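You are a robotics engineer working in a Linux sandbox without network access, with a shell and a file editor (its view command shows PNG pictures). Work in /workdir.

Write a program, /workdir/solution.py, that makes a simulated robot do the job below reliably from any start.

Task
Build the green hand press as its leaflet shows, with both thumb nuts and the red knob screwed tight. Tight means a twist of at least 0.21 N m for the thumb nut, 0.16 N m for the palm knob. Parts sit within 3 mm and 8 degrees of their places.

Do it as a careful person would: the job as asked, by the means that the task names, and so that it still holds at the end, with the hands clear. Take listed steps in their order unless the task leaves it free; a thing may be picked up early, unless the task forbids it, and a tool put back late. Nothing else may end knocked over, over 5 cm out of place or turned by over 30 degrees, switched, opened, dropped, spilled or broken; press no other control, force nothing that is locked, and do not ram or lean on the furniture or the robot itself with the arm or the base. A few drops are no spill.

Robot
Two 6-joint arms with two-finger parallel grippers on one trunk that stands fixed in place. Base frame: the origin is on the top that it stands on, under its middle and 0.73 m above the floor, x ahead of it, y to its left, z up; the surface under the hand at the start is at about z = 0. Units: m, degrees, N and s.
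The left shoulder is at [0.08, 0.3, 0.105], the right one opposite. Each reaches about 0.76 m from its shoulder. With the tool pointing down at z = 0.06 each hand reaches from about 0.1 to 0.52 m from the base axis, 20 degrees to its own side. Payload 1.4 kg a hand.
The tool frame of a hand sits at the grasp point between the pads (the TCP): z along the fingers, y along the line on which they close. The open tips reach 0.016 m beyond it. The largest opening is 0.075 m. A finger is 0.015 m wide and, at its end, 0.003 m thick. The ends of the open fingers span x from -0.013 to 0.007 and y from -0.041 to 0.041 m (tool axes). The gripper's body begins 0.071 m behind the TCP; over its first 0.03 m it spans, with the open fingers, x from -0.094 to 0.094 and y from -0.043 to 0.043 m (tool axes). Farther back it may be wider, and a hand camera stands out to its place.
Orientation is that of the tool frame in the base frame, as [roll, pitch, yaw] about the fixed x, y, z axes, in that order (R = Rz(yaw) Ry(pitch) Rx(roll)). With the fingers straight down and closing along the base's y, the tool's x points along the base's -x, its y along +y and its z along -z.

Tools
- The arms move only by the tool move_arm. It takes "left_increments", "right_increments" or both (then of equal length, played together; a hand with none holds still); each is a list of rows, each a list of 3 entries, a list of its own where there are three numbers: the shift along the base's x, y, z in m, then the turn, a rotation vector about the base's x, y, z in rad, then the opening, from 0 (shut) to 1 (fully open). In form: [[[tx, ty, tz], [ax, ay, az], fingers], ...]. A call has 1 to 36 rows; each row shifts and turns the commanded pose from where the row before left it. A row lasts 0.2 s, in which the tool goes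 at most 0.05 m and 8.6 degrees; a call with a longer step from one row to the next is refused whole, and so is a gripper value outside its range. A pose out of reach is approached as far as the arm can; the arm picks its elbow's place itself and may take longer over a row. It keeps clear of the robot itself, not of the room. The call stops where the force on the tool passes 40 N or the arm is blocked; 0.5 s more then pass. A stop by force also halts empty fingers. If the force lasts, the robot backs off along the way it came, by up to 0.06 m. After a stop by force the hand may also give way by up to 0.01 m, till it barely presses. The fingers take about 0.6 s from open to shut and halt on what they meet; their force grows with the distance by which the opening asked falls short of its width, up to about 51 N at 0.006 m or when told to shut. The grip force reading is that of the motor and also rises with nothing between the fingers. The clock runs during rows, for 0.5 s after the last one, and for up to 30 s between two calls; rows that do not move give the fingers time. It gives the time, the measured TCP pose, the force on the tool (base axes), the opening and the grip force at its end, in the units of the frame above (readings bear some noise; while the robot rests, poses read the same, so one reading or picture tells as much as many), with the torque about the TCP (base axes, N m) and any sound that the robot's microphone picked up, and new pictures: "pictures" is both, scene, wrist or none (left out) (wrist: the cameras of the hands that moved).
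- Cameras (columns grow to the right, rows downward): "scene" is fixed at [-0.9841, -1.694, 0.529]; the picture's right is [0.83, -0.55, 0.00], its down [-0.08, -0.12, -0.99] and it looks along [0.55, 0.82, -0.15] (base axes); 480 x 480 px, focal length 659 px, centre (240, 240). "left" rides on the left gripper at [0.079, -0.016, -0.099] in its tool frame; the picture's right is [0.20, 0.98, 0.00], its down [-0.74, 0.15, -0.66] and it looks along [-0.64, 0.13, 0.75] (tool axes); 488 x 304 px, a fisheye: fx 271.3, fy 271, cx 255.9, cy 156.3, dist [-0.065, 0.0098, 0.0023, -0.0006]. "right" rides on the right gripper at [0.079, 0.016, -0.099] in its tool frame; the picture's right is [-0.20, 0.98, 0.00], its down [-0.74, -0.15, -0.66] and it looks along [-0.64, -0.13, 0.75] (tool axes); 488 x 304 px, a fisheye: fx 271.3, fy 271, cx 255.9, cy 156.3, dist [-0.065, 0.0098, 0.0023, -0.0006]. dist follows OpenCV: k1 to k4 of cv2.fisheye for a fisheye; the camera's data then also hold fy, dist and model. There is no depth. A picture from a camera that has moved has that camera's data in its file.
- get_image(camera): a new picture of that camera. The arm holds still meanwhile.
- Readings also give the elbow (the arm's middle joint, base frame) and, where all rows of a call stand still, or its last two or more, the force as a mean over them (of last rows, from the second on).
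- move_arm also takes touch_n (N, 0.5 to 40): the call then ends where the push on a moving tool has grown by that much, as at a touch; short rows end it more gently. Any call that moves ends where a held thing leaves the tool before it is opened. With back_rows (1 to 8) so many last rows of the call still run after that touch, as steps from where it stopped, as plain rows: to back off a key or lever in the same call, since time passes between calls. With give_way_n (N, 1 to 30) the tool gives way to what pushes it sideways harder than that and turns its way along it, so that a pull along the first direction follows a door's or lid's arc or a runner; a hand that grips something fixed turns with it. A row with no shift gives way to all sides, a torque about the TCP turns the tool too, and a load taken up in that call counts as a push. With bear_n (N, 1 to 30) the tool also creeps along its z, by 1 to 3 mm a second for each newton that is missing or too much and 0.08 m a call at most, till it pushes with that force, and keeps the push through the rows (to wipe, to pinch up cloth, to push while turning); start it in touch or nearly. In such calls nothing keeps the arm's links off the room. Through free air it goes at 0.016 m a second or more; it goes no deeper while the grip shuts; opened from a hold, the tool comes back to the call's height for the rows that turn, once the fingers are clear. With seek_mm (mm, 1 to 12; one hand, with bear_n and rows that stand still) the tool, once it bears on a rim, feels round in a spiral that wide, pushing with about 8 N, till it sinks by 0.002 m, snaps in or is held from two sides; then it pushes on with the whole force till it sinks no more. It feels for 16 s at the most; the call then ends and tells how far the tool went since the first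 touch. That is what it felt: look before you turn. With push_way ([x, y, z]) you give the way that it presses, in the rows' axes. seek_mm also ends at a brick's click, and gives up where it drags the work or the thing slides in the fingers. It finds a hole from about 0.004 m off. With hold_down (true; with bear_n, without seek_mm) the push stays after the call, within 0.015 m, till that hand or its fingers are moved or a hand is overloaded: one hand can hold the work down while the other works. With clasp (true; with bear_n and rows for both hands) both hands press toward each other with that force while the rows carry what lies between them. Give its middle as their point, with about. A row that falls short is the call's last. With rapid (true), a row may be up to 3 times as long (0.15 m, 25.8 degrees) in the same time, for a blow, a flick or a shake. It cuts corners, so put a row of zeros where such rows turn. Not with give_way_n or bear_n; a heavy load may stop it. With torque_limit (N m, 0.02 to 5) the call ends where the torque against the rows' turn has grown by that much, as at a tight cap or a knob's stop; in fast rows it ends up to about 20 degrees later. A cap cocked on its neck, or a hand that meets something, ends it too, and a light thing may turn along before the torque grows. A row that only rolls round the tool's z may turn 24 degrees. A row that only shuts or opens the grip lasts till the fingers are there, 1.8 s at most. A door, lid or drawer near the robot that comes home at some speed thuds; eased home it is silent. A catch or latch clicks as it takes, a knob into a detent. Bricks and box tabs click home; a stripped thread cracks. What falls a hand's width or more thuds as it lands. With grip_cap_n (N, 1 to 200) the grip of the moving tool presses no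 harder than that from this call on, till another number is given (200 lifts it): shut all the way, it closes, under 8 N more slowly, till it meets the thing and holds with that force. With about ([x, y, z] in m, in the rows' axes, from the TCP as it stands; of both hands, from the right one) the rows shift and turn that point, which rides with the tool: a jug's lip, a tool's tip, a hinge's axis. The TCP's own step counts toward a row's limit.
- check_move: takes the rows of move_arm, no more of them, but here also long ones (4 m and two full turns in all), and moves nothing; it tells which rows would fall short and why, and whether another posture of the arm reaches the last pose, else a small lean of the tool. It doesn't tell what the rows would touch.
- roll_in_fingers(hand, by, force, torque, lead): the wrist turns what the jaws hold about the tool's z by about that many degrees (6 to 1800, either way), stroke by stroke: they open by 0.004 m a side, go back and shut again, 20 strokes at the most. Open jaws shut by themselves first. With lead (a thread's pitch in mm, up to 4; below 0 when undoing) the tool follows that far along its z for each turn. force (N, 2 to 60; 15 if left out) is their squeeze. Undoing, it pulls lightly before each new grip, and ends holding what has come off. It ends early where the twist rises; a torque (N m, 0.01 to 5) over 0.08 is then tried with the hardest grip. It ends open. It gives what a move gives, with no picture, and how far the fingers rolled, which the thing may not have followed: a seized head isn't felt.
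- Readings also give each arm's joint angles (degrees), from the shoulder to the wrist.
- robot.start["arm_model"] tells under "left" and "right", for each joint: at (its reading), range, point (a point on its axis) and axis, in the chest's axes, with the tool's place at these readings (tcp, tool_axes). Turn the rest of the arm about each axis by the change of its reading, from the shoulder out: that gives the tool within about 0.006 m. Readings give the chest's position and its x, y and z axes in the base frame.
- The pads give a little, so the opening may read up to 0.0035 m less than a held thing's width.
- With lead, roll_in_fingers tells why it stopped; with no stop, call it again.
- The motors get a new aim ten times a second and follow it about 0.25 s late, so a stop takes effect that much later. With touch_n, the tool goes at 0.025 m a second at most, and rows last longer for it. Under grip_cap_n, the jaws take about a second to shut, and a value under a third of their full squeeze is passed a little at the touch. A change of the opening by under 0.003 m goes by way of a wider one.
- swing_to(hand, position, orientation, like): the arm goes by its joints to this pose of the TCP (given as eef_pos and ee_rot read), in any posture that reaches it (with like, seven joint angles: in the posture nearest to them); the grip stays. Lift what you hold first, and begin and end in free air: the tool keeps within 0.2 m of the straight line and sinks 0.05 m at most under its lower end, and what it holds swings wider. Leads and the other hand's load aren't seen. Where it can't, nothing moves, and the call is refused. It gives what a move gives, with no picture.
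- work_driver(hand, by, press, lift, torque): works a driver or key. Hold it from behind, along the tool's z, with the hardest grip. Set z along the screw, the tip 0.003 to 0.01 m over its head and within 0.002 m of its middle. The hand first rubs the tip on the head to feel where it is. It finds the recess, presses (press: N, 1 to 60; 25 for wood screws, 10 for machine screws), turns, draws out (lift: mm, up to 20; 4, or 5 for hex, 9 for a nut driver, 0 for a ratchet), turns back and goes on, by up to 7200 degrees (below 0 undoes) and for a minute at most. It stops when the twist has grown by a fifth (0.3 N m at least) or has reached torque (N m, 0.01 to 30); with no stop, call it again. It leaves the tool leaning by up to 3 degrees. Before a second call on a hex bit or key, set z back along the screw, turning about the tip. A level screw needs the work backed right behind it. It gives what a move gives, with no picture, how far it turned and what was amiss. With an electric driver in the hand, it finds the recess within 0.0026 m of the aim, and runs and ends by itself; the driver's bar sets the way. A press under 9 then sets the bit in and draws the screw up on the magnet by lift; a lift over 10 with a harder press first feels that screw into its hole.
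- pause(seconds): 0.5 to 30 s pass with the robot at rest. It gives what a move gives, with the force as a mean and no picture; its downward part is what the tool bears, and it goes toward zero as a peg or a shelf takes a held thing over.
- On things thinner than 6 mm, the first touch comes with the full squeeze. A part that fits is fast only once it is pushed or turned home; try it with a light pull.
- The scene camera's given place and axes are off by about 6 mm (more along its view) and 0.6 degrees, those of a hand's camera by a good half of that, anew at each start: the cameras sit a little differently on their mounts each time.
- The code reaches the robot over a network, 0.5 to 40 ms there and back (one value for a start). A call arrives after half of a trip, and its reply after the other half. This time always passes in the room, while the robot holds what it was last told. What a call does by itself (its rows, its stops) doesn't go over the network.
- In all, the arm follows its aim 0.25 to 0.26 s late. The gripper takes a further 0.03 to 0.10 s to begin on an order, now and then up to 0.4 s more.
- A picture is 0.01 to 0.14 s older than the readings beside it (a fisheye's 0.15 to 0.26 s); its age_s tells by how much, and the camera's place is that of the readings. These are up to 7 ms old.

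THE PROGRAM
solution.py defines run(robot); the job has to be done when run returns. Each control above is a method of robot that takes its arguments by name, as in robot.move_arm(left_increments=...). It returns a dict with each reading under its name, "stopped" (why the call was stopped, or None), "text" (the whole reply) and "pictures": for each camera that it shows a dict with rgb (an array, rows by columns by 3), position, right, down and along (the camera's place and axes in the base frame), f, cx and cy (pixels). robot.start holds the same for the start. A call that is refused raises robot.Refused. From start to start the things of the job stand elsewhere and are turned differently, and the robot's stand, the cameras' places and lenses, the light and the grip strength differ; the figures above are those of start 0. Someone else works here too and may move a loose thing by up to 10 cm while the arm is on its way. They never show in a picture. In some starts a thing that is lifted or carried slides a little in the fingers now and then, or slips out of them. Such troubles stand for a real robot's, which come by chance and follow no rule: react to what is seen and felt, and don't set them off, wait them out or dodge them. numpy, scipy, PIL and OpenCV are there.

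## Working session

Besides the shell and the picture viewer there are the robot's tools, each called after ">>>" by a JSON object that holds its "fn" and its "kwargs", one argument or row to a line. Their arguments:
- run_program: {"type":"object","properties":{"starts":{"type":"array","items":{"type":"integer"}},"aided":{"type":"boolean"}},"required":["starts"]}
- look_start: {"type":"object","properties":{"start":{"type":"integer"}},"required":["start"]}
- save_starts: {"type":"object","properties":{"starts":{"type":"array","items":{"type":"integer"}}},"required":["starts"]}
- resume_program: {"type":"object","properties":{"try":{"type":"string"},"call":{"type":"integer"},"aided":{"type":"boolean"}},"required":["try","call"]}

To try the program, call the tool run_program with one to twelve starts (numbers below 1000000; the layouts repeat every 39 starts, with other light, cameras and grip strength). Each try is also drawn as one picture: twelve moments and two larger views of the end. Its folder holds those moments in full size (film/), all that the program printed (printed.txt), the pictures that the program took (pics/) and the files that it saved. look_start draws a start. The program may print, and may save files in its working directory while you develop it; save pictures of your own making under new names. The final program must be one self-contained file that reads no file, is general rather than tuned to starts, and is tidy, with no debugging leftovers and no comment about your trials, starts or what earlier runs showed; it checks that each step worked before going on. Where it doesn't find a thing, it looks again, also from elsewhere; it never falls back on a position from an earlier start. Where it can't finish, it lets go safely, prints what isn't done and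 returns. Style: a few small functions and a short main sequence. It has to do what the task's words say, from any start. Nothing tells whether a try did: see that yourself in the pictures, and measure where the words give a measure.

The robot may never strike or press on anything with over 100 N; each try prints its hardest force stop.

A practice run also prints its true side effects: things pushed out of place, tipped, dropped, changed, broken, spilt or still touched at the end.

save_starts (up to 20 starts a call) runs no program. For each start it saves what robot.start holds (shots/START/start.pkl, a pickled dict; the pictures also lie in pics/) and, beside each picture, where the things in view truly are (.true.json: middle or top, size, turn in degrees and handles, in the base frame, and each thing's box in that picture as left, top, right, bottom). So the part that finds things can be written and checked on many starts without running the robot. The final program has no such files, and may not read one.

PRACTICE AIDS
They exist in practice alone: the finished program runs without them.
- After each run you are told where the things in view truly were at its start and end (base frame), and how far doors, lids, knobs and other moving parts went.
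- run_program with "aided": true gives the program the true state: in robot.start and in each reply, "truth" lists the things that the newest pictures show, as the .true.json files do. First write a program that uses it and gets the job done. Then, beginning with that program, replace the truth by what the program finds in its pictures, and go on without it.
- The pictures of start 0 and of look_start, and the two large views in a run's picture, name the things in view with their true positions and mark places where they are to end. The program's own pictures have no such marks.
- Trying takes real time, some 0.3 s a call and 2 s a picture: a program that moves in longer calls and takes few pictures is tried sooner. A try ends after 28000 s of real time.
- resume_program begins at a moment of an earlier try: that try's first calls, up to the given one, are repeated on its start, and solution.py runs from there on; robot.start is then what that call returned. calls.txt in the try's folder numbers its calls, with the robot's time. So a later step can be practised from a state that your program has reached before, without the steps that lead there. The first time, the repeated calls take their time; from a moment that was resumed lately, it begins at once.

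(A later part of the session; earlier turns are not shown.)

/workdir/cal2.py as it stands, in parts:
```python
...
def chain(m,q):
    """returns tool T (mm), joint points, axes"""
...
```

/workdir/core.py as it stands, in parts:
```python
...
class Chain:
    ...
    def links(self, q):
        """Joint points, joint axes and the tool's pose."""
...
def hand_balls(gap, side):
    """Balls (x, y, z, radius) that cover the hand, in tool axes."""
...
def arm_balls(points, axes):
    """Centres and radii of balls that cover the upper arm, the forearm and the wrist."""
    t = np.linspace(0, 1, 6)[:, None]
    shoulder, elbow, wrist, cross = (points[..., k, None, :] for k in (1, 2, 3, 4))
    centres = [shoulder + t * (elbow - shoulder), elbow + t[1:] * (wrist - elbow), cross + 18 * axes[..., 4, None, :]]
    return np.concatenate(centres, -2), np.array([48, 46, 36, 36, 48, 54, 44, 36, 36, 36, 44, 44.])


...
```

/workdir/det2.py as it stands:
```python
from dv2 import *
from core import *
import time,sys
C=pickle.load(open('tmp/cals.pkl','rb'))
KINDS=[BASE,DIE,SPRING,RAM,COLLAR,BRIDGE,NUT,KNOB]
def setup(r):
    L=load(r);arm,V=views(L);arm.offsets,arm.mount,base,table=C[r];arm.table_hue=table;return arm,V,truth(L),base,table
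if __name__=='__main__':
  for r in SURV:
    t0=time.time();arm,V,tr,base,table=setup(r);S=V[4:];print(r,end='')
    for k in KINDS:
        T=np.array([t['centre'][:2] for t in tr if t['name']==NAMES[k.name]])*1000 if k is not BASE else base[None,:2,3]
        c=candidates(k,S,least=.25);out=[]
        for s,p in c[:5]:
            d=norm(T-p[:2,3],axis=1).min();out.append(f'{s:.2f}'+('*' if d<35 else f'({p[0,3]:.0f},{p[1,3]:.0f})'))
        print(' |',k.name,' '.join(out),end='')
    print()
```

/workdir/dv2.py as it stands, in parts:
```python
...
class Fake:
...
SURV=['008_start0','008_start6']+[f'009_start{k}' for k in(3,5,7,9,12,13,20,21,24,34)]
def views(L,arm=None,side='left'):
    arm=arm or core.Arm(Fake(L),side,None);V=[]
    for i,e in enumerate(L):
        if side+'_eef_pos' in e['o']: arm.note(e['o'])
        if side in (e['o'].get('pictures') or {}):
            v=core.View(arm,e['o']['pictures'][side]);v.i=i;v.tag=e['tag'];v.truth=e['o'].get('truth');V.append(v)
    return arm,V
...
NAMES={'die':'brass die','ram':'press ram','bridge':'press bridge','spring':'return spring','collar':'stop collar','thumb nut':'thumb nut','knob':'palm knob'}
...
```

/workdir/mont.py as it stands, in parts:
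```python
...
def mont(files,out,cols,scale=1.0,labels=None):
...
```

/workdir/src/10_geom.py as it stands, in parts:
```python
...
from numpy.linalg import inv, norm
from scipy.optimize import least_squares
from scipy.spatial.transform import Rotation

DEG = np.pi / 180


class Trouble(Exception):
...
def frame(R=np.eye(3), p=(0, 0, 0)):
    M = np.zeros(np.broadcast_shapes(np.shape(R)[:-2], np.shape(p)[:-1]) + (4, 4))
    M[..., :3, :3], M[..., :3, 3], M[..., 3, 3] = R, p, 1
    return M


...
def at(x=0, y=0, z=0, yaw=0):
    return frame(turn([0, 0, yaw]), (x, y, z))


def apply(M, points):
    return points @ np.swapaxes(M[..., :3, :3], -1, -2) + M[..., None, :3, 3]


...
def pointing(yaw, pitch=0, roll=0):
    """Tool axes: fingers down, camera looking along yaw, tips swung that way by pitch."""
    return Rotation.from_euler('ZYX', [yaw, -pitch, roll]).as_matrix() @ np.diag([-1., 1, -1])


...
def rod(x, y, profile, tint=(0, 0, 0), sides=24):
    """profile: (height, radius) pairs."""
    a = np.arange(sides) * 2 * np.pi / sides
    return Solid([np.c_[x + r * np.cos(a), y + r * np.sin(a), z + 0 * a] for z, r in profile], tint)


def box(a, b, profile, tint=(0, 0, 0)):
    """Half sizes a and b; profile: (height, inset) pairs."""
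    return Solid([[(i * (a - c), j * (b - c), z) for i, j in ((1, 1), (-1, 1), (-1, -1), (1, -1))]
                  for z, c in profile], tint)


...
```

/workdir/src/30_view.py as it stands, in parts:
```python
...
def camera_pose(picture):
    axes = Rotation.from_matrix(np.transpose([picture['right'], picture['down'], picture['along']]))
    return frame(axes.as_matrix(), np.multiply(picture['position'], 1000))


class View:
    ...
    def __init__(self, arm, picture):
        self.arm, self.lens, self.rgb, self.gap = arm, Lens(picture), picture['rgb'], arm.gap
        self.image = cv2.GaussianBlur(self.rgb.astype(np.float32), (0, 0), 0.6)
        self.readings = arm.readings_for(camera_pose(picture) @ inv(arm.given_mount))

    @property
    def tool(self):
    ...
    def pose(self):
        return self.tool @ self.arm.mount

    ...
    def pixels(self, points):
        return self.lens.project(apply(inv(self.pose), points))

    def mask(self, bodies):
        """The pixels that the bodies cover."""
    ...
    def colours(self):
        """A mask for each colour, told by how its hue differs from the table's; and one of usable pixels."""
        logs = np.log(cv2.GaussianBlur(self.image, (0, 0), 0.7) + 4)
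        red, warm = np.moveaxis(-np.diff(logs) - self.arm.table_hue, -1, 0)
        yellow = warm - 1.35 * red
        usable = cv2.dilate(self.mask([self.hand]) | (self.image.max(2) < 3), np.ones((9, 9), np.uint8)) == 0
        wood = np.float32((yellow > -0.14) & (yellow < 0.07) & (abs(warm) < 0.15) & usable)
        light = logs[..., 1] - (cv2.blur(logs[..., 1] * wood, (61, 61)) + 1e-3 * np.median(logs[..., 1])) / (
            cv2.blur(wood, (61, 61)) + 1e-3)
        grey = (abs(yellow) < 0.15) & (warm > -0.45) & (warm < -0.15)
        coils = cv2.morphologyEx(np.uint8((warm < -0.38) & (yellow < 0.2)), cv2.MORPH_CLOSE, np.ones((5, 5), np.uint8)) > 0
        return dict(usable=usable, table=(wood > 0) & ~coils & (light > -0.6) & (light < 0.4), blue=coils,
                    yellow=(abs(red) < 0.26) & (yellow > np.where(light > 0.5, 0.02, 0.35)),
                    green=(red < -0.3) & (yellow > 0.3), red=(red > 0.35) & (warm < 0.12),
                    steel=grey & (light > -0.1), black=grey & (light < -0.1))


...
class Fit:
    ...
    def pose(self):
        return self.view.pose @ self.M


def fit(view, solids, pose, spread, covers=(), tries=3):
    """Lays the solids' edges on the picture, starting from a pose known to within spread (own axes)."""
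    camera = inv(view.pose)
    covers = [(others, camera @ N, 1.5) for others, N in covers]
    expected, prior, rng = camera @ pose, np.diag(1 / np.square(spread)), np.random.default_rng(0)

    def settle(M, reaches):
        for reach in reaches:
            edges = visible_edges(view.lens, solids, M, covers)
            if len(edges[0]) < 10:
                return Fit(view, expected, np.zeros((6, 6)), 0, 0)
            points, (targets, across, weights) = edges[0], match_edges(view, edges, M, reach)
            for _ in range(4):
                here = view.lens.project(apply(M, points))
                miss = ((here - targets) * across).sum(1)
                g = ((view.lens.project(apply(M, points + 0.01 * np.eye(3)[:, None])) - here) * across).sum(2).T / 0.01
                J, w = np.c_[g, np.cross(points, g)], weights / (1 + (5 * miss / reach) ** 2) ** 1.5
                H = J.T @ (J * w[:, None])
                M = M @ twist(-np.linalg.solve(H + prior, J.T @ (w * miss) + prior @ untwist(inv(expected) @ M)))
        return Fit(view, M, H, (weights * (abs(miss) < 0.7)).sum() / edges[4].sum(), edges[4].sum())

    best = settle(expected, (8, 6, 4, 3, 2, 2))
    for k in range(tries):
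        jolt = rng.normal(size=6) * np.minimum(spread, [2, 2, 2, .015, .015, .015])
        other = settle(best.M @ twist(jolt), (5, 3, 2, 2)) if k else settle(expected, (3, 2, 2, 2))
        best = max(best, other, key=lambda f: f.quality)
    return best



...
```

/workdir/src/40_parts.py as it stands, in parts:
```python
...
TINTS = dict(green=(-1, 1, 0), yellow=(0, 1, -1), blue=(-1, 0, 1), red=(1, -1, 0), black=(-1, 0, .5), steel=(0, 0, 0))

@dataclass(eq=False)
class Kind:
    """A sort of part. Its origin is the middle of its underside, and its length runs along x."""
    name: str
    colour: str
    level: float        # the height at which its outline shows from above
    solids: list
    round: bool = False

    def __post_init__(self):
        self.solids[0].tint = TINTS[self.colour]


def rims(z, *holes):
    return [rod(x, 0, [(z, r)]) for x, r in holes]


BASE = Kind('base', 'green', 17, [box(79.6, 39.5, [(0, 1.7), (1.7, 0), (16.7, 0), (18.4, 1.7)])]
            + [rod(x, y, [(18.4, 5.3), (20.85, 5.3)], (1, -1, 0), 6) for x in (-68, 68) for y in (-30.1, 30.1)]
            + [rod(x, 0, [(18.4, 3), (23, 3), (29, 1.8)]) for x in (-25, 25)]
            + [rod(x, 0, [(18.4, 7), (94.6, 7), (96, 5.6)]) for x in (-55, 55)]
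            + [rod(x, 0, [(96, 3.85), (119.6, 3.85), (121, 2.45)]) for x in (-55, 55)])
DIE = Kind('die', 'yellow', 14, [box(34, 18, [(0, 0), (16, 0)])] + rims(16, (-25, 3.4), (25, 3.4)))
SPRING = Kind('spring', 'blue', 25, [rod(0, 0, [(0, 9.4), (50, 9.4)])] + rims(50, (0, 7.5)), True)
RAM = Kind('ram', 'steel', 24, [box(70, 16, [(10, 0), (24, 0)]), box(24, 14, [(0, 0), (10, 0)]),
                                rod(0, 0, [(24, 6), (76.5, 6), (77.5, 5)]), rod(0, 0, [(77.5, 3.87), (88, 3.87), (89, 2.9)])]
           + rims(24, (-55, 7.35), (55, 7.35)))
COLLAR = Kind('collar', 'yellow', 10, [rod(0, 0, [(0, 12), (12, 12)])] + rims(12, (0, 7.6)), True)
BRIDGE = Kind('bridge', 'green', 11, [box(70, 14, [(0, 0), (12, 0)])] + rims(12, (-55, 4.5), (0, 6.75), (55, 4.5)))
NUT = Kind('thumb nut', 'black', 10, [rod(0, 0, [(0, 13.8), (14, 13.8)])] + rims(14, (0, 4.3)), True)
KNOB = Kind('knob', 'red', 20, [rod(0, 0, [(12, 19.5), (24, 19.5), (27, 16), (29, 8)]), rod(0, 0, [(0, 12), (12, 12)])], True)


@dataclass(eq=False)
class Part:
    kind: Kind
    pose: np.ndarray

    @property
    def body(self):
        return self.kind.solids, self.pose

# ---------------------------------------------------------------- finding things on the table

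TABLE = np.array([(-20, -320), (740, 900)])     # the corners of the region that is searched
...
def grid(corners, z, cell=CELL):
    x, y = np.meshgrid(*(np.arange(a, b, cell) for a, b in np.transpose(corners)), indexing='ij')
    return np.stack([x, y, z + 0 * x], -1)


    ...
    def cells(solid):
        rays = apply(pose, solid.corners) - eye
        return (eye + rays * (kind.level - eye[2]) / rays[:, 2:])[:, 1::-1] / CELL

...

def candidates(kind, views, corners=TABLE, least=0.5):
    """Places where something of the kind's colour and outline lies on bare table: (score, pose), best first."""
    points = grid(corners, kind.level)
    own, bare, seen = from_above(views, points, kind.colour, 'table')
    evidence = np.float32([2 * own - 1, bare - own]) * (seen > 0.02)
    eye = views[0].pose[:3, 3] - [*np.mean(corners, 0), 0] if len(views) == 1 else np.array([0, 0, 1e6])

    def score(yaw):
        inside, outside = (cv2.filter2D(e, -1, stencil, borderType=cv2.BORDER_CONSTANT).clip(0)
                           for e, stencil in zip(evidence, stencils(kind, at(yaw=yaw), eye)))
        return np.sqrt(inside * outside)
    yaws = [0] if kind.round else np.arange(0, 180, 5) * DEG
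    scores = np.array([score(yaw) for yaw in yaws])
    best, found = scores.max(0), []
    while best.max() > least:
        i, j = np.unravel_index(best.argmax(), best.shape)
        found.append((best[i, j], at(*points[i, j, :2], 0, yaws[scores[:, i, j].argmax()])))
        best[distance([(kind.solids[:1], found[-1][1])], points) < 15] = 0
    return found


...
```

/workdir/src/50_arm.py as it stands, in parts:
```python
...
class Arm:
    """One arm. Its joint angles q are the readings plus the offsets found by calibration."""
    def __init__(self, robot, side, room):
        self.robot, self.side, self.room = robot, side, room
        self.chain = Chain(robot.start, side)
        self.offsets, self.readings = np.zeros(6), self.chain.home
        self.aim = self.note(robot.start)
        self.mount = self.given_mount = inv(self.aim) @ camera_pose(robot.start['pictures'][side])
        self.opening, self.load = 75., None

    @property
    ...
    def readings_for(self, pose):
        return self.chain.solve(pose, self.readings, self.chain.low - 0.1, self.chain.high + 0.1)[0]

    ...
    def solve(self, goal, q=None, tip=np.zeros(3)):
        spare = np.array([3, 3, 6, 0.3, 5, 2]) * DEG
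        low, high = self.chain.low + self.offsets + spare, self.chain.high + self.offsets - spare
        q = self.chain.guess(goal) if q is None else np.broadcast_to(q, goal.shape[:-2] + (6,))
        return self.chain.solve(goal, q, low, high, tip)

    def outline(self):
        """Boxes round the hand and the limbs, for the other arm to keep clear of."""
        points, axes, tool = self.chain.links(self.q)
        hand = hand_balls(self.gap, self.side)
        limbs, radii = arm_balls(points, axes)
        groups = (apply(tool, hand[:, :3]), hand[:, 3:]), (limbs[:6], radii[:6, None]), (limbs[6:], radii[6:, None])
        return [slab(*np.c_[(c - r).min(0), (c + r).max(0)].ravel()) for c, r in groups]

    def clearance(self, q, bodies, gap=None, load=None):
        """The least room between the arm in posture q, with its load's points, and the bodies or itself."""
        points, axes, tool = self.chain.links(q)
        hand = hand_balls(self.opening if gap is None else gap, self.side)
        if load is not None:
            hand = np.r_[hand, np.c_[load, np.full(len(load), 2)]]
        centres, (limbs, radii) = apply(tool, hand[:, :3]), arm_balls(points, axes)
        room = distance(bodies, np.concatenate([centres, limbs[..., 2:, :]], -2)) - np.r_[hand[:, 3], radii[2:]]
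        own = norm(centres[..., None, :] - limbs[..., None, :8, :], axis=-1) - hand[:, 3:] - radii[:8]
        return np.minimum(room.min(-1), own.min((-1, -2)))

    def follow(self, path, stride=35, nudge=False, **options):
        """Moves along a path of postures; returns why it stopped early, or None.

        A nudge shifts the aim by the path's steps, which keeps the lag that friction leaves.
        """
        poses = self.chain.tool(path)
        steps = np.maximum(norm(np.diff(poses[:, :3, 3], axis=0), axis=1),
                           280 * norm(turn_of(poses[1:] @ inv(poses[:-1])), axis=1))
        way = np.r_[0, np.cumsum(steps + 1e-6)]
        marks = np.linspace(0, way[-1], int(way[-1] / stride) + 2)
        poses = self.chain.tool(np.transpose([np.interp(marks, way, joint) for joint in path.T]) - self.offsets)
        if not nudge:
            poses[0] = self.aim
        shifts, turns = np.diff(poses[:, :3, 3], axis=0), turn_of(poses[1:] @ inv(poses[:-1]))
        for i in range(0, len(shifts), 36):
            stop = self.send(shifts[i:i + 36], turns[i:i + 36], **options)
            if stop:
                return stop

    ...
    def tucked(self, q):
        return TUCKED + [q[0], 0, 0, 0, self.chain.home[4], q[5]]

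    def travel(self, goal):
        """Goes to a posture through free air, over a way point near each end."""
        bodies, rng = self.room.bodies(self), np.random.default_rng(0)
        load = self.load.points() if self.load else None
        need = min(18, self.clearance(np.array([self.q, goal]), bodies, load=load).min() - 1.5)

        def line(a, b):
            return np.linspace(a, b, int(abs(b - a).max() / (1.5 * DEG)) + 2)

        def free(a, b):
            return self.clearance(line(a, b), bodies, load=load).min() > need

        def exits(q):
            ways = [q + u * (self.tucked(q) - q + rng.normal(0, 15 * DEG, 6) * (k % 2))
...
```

View /workdir/tmp/a.png

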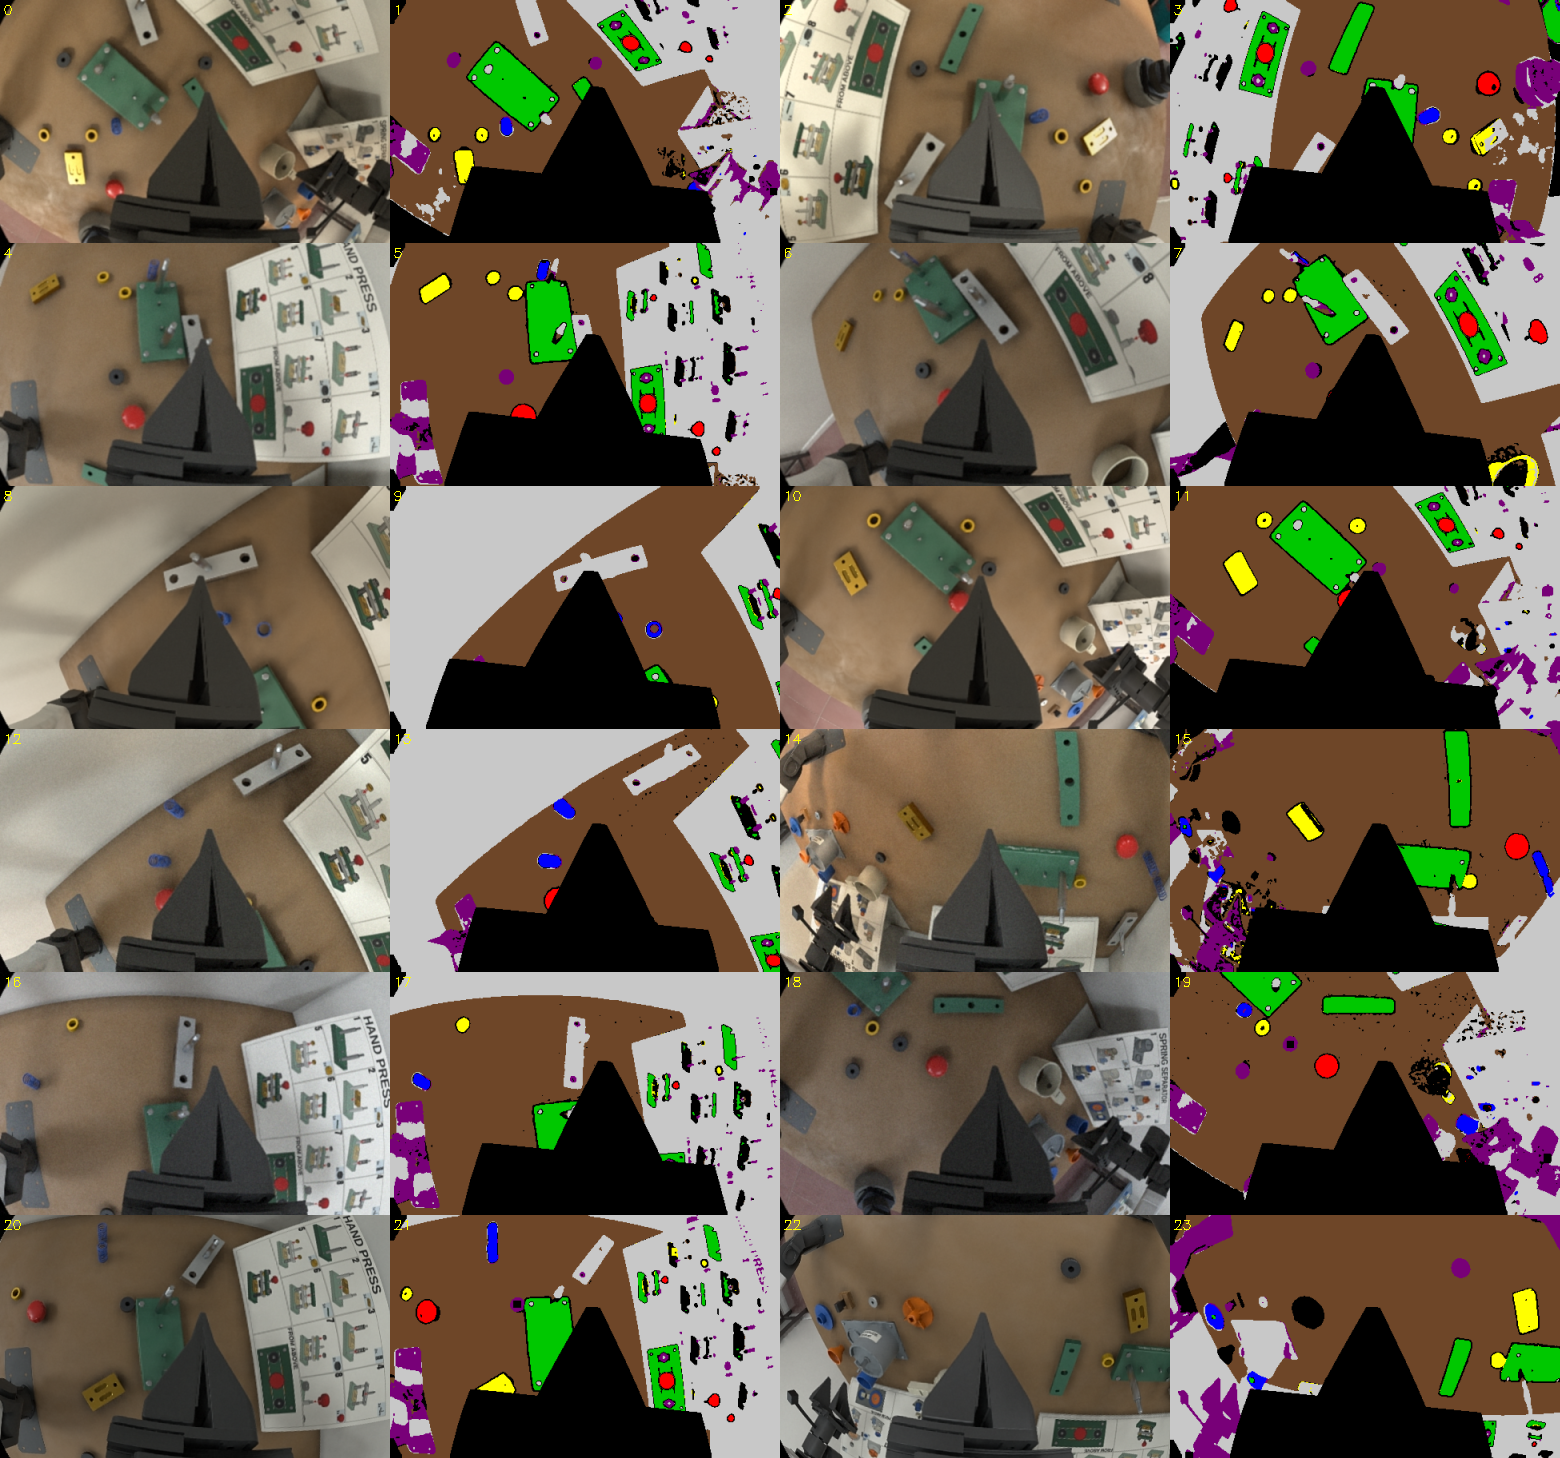

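```bash
cd /workdir; export OMP_NUM_THREADS=1; python3 - <<'E'
s=open('src/30_view.py').read()
s=s.replace("np.where(light > 0.5, 0.02, 0.35)","np.where(light > 0.5, 0.12, 0.35)")
s=s.replace("usable = cv2.dilate(self.mask([self.hand]) |","usable = cv2.dilate(self.mask([self.hand] + self.fitted) |")
s=s.replace("        self.readings = arm.readings_for(camera_pose(picture) @ inv(arm.given_mount))\n","        self.readings = arm.readings_for(camera_pose(picture) @ inv(arm.given_mount))\n        self.fitted = [part.body for part in arm.room.built[1:]]\n")
s=s.replace("self.arm.table_hue","self.arm.table_hue")
open('src/30_view.py','w').write(s)
s=open('src/10_geom.py').read()
s=s.replace("from scipy.optimize","from scipy.ndimage import distance_transform_edt, map_coordinates\nfrom scipy.optimize")
s=s.replace("DEG = np.pi / 180\n","DEG = np.pi / 180\nDICE = np.random.default_rng(0)\n")
open('src/10_geom.py','w').write(s)

s=open('src/40_parts.py').read()
a=s.index("@dataclass(eq=False)\nclass Kind");b=s.index("# ---------------------------------------------------------------- finding things")
s=s[:a]+'''@dataclass(eq=False)
class Kind:
    """A sort of part. Its origin is the middle of its underside, and its length runs along x."""
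    name: str
    colour: str
    level: float        # the height at which its outline shows from above
    width: float        # across the fingers
    pinch: float        # the height at which the fingertips hold it
    solids: list
    round: bool = False

    def __post_init__(self):
        self.solids[0].tint = TINTS[self.colour]
        self.points = np.concatenate([np.linspace(s.starts, s.ends, 1 if len(s.corners) > 16 else 9).reshape(-1, 3)[::3]
                                      for s in self.solids if not s.rim])


def rims(z, *holes):
    return [rod(x, 0, [(z, r)]) for x, r in holes]


BASE = Kind('base', 'green', 17, 0, 0,
            [box(79.6, 39.5, [(0, 1.7), (1.7, 0), (16.7, 0), (18.4, 1.7)])]
            + [rod(x, y, [(18.4, 5.3), (20.85, 5.3)], (1, -1, 0), 6) for x in (-68, 68) for y in (-30.1, 30.1)]
            + [rod(x, 0, [(18.4, 3), (23, 3), (29, 1.8)]) for x in (-25, 25)]
            + [rod(x, 0, [(18.4, 7), (94.6, 7), (96, 5.6)]) for x in (-55, 55)]
            + [rod(x, 0, [(96, 3.85), (119.6, 3.85), (121, 2.45)]) for x in (-55, 55)])
DIE = Kind('die', 'yellow', 14, 36, 8, [box(34, 18, [(0, 0), (16, 0)])] + rims(16, (-25, 3.4), (25, 3.4)))
SPRING = Kind('spring', 'blue', 25, 19, 41, [rod(0, 0, [(0, 9.4), (50, 9.4)])] + rims(50, (0, 7.5)), True)
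RAM = Kind('ram', 'steel', 24, 12, 34,
           [box(70, 16, [(10, 0), (24, 0)]), box(24, 14, [(0, 0), (10, 0)]), rod(0, 0, [(24, 6), (76.5, 6), (77.5, 5)]),
            rod(0, 0, [(77.5, 3.87), (88, 3.87), (89, 2.9)])] + rims(24, (-55, 7.35), (55, 7.35)))
COLLAR = Kind('collar', 'yellow', 10, 24, 8, [rod(0, 0, [(0, 12), (12, 12)])] + rims(12, (0, 7.6)), True)
BRIDGE = Kind('bridge', 'green', 11, 28, 8, [box(70, 14, [(0, 0), (12, 0)])] + rims(12, (-55, 4.5), (0, 6.75), (55, 4.5)))
NUT = Kind('thumb nut', 'black', 10, 28, 8.5, [rod(0, 0, [(0, 13.8), (14, 13.8)])] + rims(14, (0, 4.3)), True)
KNOB = Kind('knob', 'red', 20, 39, 9,
            [rod(0, 0, [(12, 19.5), (24, 19.5), (27, 16), (29, 8)]), rod(0, 0, [(0, 12), (12, 12)])], True)


@dataclass(eq=False)
class Step:
    kind: Kind
    x: float            # its place along the base
    z: float            # the height of its underside when it is home
    entry: float        # the height of its underside where it first meets a pin
    twist: float = 0    # N m, for a part that is screwed on


LEAFLET = [Step(DIE, 0, 18.4, 29), Step(SPRING, -55, 18.4, 121), Step(SPRING, 55, 18.4, 121), Step(RAM, 0, 58, 111),
           Step(COLLAR, -55, 82, 121), Step(COLLAR, 55, 82, 121), Step(BRIDGE, 0, 96, 147),
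           Step(NUT, -55, 108, 121, 0.21), Step(NUT, 55, 108, 121, 0.21), Step(KNOB, 0, 136, 147, 0.16)]


@dataclass(eq=False)
class Part:
    kind: Kind
    pose: np.ndarray

    @property
    def body(self):
        return self.kind.solids, self.pose


'''+s[b:]
s=s.replace("candidates(kind, views, corners=TABLE","candidates(kind, views, corners=TABLE")
open('src/40_parts.py','w').write(s)

open('src/45_room.py','w').write('''# ---------------------------------------------------------------- the space round the robot

class Room:
    """The parts that have been found, and what else stands on the table."""
    CELL = 5
    STAND = [rod(0, 0, [(0, 42), (700, 42)], sides=12)] + [rod(60, y, [(0, 45), (100, 45)], sides=12) for y in (-300, 300)]

    def __init__(self):
        self.arms, self.views, self.built, self.loose = [], [], [], []
        self.cells = grid(TABLE, 0, self.CELL)
        x, y = self.cells[..., 0], self.cells[..., 1]
        self.bare = np.zeros(x.shape, bool)
        self.keep_off((x < 440) & (y > -100) & (y < 400))

    def keep_off(self, free):
        """Takes whatever is not free table for an obstacle: the side wall, leaning leaflets, or things that stand about."""
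        x, y = self.cells[..., 0], self.cells[..., 1]
        self.wall = np.quantile(np.where(free, y, 0).max(1)[(x[:, 0] > 100) & (x[:, 0] < 420)], 0.7)
        self.free = free = free | (x < 150) | (y > self.wall - 15)
        depth = x - np.maximum.accumulate(np.where(free, x, 0), axis=0)
        table_behind = np.logical_or.accumulate(free[::-1], axis=0)[::-1]
        heights = np.where(free, -1, np.where(table_behind, 70, np.minimum(20 + 1.4 * depth, 280)))
        self.field = np.float32(distance_transform_edt(np.arange(0, 380, self.CELL) > heights[..., None]) * self.CELL)

    def chart(self):
        for view in self.views:
            table = cv2.morphologyEx(np.uint8(view.colours['table']), cv2.MORPH_OPEN, np.ones((5, 5), np.uint8))
            self.bare |= (cv2.remap(table, np.float32(view.pixels(self.cells)), None, cv2.INTER_NEAREST) > 0) & (
                norm(self.cells - view.pose[:3, 3], axis=-1) < 600)
        for part in self.built[:1] + self.loose:
            self.bare |= distance([part.body], self.cells + [0, 0, part.kind.level]) < 14
        specks = np.ones((3, 3), np.uint8)
        self.keep_off(cv2.morphologyEx(np.uint8(self.bare), cv2.MORPH_CLOSE, specks) > 0)

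    def distance(self, points, arm, without=None):
        """How far each point is from anything but the table, this arm and the given part."""
        bodies = [part.body for part in self.built + self.loose if part is not without]
        bodies += [(other.outline(), np.eye(4)) for other in self.arms if other is not arm] + [(self.STAND, np.eye(4))]
        index = np.moveaxis(points - self.cells[0, 0], -1, 0) / self.CELL
        return np.min([distance(bodies, points), self.wall - points[..., 1],
                       map_coordinates(self.field, index, order=1, mode='nearest') - self.CELL], axis=0)


''')

s=open('src/50_arm.py').read()
a=s.index("    def clearance(");b=s.index("    def follow(")
s=s[:a]+'''    def clearance(self, q, gap=None, without=None, floor=None):
        """The least room round the arm in posture q. Without a floor, the load is left out and the fingers may touch down."""
        points, axes, tool = self.chain.links(q)
        hand = hand_balls(self.opening if gap is None else gap, self.side)
        if self.load and floor is not None:
            load = apply(self.load.pose, self.load.kind.points)
            hand = np.r_[hand, np.c_[load, np.ones(len(load))]]
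        centres, (limbs, radii) = apply(tool, hand[:, :3]), arm_balls(points, axes)
        balls = np.concatenate([centres, limbs[..., 2:, :]], -2)
        room = self.room.distance(balls, self, without) - np.r_[hand[:, 3], radii[2:]]
        own = norm(centres[..., None, :] - limbs[..., None, :8, :], axis=-1) - hand[:, 3:] - radii[:8]
        low = centres[..., 2] - hand[:, 3] - (-15 * (hand[:, 2] > -30) if floor is None else floor)
        return np.min([room.min(-1), own.min((-1, -2)), low.min(-1)], axis=0)

'''+s[b:]
s=s.replace('''        bodies, rng = self.room.bodies(self), np.random.default_rng(0)
        load = self.load.points() if self.load else None
        need = min(18, self.clearance(np.array([self.q, goal]), bodies, load=load).min() - 1.5)
''','''        need = min(18, self.clearance(np.array([self.q, goal]), floor=10).min() - 1.5)
''').replace("self.clearance(line(a, b), bodies, load=load)","self.clearance(line(a, b), floor=10)").replace("rng.normal","DICE.normal")
s=s.replace("        self.opening, self.load = 75., None\n","        self.opening, self.load, self.table_hue = 75., None, None\n        room.arms.append(self)\n")
open('src/50_arm.py','w').write(s)

open('src/60_plan.py','w').write('''# ---------------------------------------------------------------- choosing how to hold things

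PINCH = np.array([-1, 0, 10.])      # between the fingertips, in tool axes
HOVER = 45                          # how far above a part the hand stops to look at it
SPARE = 6                           # how far each open finger stands from the part


def holds(kind):
    """Poses of the tool on a part, in the part's axes, and how much each is disliked."""
    yaws = np.arange(0, 180, 15) if kind is RAM else [0]
    shifts = {DIE: (-16, -8, 0, 8, 16), BRIDGE: (-20, 0, 20)}.get(kind, [0])
    poses, dislike = [], []
    for yaw, pitch, shift in product(yaws, np.arange(-30, 46, 5), shifts):
        axes = pointing(yaw * DEG, pitch * DEG)
        lowest = (([(7.3, 0, 16), (-5.4, 0, 16), (-29.5, 0, -11.5)] - PINCH) @ axes[2]).min()
        pinch = shift, 0, max(kind.pinch, 24 * (kind is RAM) + 1.8 - lowest)
        poses.append(frame(axes, pinch - axes @ PINCH))
        dislike.append(0.1 * abs(pitch) + 0.1 * max(-pitch, 0) + 0.15 * abs(shift))
    return np.array(poses), np.array(dislike)


def turned(pose, freely):
    """The poses that differ from this one by a turn about its upright axis that doesn't matter."""
    return np.array([pose @ at(yaw=yaw * DEG) for yaw in range(0, 360, 10 if freely else 180)])


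def rate(arm, kind, poses, grips, rise, without=None):
    """The room to spare for each grip on a part at each pose and on the way up from there; and the postures up there."""
    goals = poses @ grips[:, None]
    q, lean, miss = arm.solve(goals)
    within = (lean < 3 * DEG) & (miss < 1)
    spare = np.full(within.shape, -50.)
    spare[within] = 12 - 3 * lean[within] / DEG - 0.3 * (abs(q[within, 5]) / DEG - 95).clip(0)
    for height in np.linspace(0, rise, 4) if within.any() else ():
        q[within], lean, miss = arm.solve(at(z=height) @ goals[within], q[within], PINCH)
        room = arm.clearance(q[within], kind.width + 2 * SPARE, without)
        spare[within] = np.min([spare[within], room, 12 - lean / DEG - 3 * miss], axis=0)
    return spare, q


def rise_of(step):
    """How far above its home a part is first held."""
    return max(step.entry, 111) + 12 - step.z


def seat_of(step, base):
    return base @ at(step.x, 0, step.z)


def free_spot(arm, part):
    """The place within easy reach that is farthest from other things."""
    points = arm.room.cells[::3, ::3] + [0, 0, 12]
    reach = norm((points - arm.chain.points[0])[..., :2], axis=-1)
    room = arm.room.distance(points, arm, part) - 0.1 * abs(reach - 330) - 1e3 * (points[..., 0] < 170)
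    return at(*points[np.unravel_index(room.argmax(), room.shape)][:2])


def choose_grip(arm, part, step):
    """The best grip on the part: its merit, the grip, the posture above it, and whether it also serves for the step."""
    kind, (grips, dislike) = part.kind, holds(part.kind)
    poses = turned(part.pose, kind.round)
    here, postures = rate(arm, kind, poses, grips, HOVER, part)
    there = rate(arm, kind, turned(seat_of(step, arm.room.built[0].pose), kind.round), grips, rise_of(step))[0].max(1)
    if step.twist:
        there[dislike > 0] = -50
    direct = np.minimum(here, there[:, None]).max() > min(there.max() - 1.5, 3)
    if not direct:
        there = rate(arm, kind, turned(free_spot(arm, part), True), grips, HOVER, part)[0].max(1)
    merit = np.minimum(here, there[:, None]) + 0.1 * (here + there[:, None]) - 0.5 * dislike[:, None]
    i, j = np.unravel_index((merit - 0.5 * abs(postures[..., 5])).argmax(), merit.shape)
    return min(here[i, j], there[i]), inv(part.pose) @ poses[j] @ grips[i], postures[i, j], direct


''')
s=open('dv2.py').read()
s=s.replace("core.Arm(Fake(L),side,None)","core.Arm(Fake(L),side,core.Room())")
open('dv2.py','w').write(s)
E
./build.sh dev/survey.py; cat > a.py <<'E'
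from det2 import *
ims=[]
for r in SURV:
    t0=time.time();arm,V,tr,base,table=setup(r);S=V[4:];room=arm.room;room.views=S
    R=Arm(arm.robot,'right',room);R.readings=R.tucked(R.q)
    room.built=[Part(BASE,base)]
    for k in KINDS[1:]:
        for t in tr:
            if t['name']==NAMES[k.name]: room.loose.append(Part(k,at(*np.array(t['centre'][:2])*1000,0,t['yaw']*DEG)))
    room.chart();d=[t for t in tr if t['name']=='separator drum'];print(r,'wall',room.wall,d[0]['centre'][1]*1000+754,round(time.time()-t0),end=' ')
    h=room.field[:,:,0]*0+(room.field==0).sum(2)*5;im=cv2.cvtColor(np.uint8(np.clip(h*.8+(h>0)*40,0,255)),cv2.COLOR_GRAY2BGR);im[room.cells[...,1]>room.wall]=(120,0,0)
    for p in room.loose+room.built: im[distance([p.body],room.cells+[0,0,p.kind.level])<1]=(0,200,0)
    for t in tr:
        if t['name'] not in NAMES.values():
            c=(np.array(t['centre'][:2])*1000-TABLE[0])/5;b=cv2.boxPoints(((c[1],c[0]),(t['size'][1]*200,t['size'][0]*200),-t['yaw']));cv2.polylines(im,[np.int32(b)],True,(0,0,255))
    ims.append(im[::-1,::-1])
    for st in LEAFLET:
        ps=[p for p in room.loose if p.kind is st.kind]
        if not ps: continue
        m,g,q,direct=choose_grip(arm,ps[0],st);pitch=np.arccos(-g[2,2])/DEG*np.sign(-g[2,0])
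        print(f'| {st.kind.name[:4]} {m:.0f} p{pitch:.0f}'+('' if direct else ' RELAY')+(f' {ps[0].pose[:2,3]}' if m<3 else ''),end=' ')
        room.loose.remove(ps[0]);room.built.append(Part(st.kind,seat_of(st,base)))
    print(round(time.time()-t0))
mont(ims,'tmp/a.png',3,2,SURV)
E
python3 a.py
```

```text
008_start0 wall 500.0 500.0 1 | die 12 p-15 RELAY | spri 8 pnan | spri 8 p0 | ram 12 p5 | coll 2 p0 [358. 431.] | coll 2 p0 [169.  57.] | brid 12 p10 | thum 6 p0 | thum 6 p0 | knob 10 p0 11
008_start6 wall 730.0 800.0 1 | die 2 p20 [102. 586.] | spri -50 p0 RELAY [473. 761.] | spri 6 p15 | ram 12 p0 | coll 2 p5 [237. 592.] | coll 2 p30 [284. 549.] | brid 12 p5 | thum 6 p0 | thum 6 pnan | knob 12 p0 10
009_start3 wall 495.0 500.0 1 | die 2 p20 [411. 416.] | spri 8 p0 | spri 8 p0 | ram 12 p5 | coll 2 p0 [277. 167.] | coll 2 p0 [157. 193.] | brid 12 p25 | thum 4 p0 | thum 6 p0 | knob 11 p0 8
009_start5 wall 445.0 450.0 1 | die 2 p20 [267. -69.] | spri 9 p-25 | spri 8 p0 | ram 12 p40 | coll 2 p5 [436.  17.] | coll 2 p0 [375. 233.] | brid 12 p10 | thum 12 p35 RELAY | thum 6 p0 | knob 11 p0 8
009_start7 wall 505.0 500.0 1 | die 2 p20 [230.  89.] | spri 8 pnan | spri 8 p0 | ram 11 p5 | coll 2 p0 [236. 363.] | coll 2 p0 [450. 143.] | brid 10 p-25 | thum 6 p0 | thum 6 p0 | knob 12 p0 9
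009_start9 wall 455.0 450.0 1 | die 2 p20 [116. 122.] | spri 8 p0 | spri 8 pnan | ram 12 p0 | coll 2 p0 [192. 130.] | coll 2 p0 [132. 211.] | brid 12 p5 | thum 6 p0 | thum 6 pnan | knob 12 p0 9
009_start12 wall 455.0 450.0 1 | die 2 p20 [146. -33.] | spri 9 p10 | spri 8 p0 | ram 12 p0 | coll 2 p0 [301. -30.] | coll 2 p30 [227. 220.] | brid 12 p15 | thum 6 p0 | thum 6 p0 | knob 12 pnan 10
009_start13 wall 450.0 450.0 1 | die 2 p20 [227. 219.] | spri 8 p0 | spri 8 p0 | ram 12 p0 | coll 2 p0 [424. 116.] | coll 2 p0 [321. 246.] | brid 12 p0 | thum 6 p0 | thum 12 p40 RELAY | knob 12 p0 10
009_start20 wall 455.0 450.0 1 | die 2 p20 [149. 213.] | spri 8 p0 | spri 8 pnan | ram 12 p0 | coll 2 p0 [363. 149.] | coll 2 p0 [211.  92.] | brid -50 p0 RELAY [ 431. -168.] | thum 6 p0 | thum 6 p0 | knob 12 p0 12
009_start21 wall 500.0 500.0 1 | die 2 p20 [231. 241.] | spri 8 p0 | spri 8 p0 | ram 12 p0 | coll 2 p0 [131.  43.] | coll -2 p45 RELAY [590. 395.] | brid 12 p5 | thum 6 p0 | thum 6 p0 | knob 11 p0 9
009_start24 wall 605.0 600.0 1 | die 2 p20 [451. 292.] | spri 8 p0 | spri 8 p0 | ram 12 p0 | coll 2 p0 [288. 204.] | coll 2 p30 [179. 533.] | brid 11 p0 | thum 6 p0 | thum 6 p0 | knob 11 p0 9
009_start34 wall 695.0 700.0 1 | die 2 p20 [238. 312.] | spri 9 p-5 | spri 9 p5 | ram 12 p10 | coll 2 p0 [346. 288.] | coll 2 p0 [ 51. 506.] | brid 12 p0 | thum 8 p40 RELAY | thum 6 p0 | knob 12 p0 10/workdir/a.py:20: RuntimeWarning: invalid value encountered in arccos
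  m,g,q,direct=choose_grip(arm,ps[0],st);pitch=np.arccos(-g[2,2])/DEG*np.sign(-g[2,0])
```

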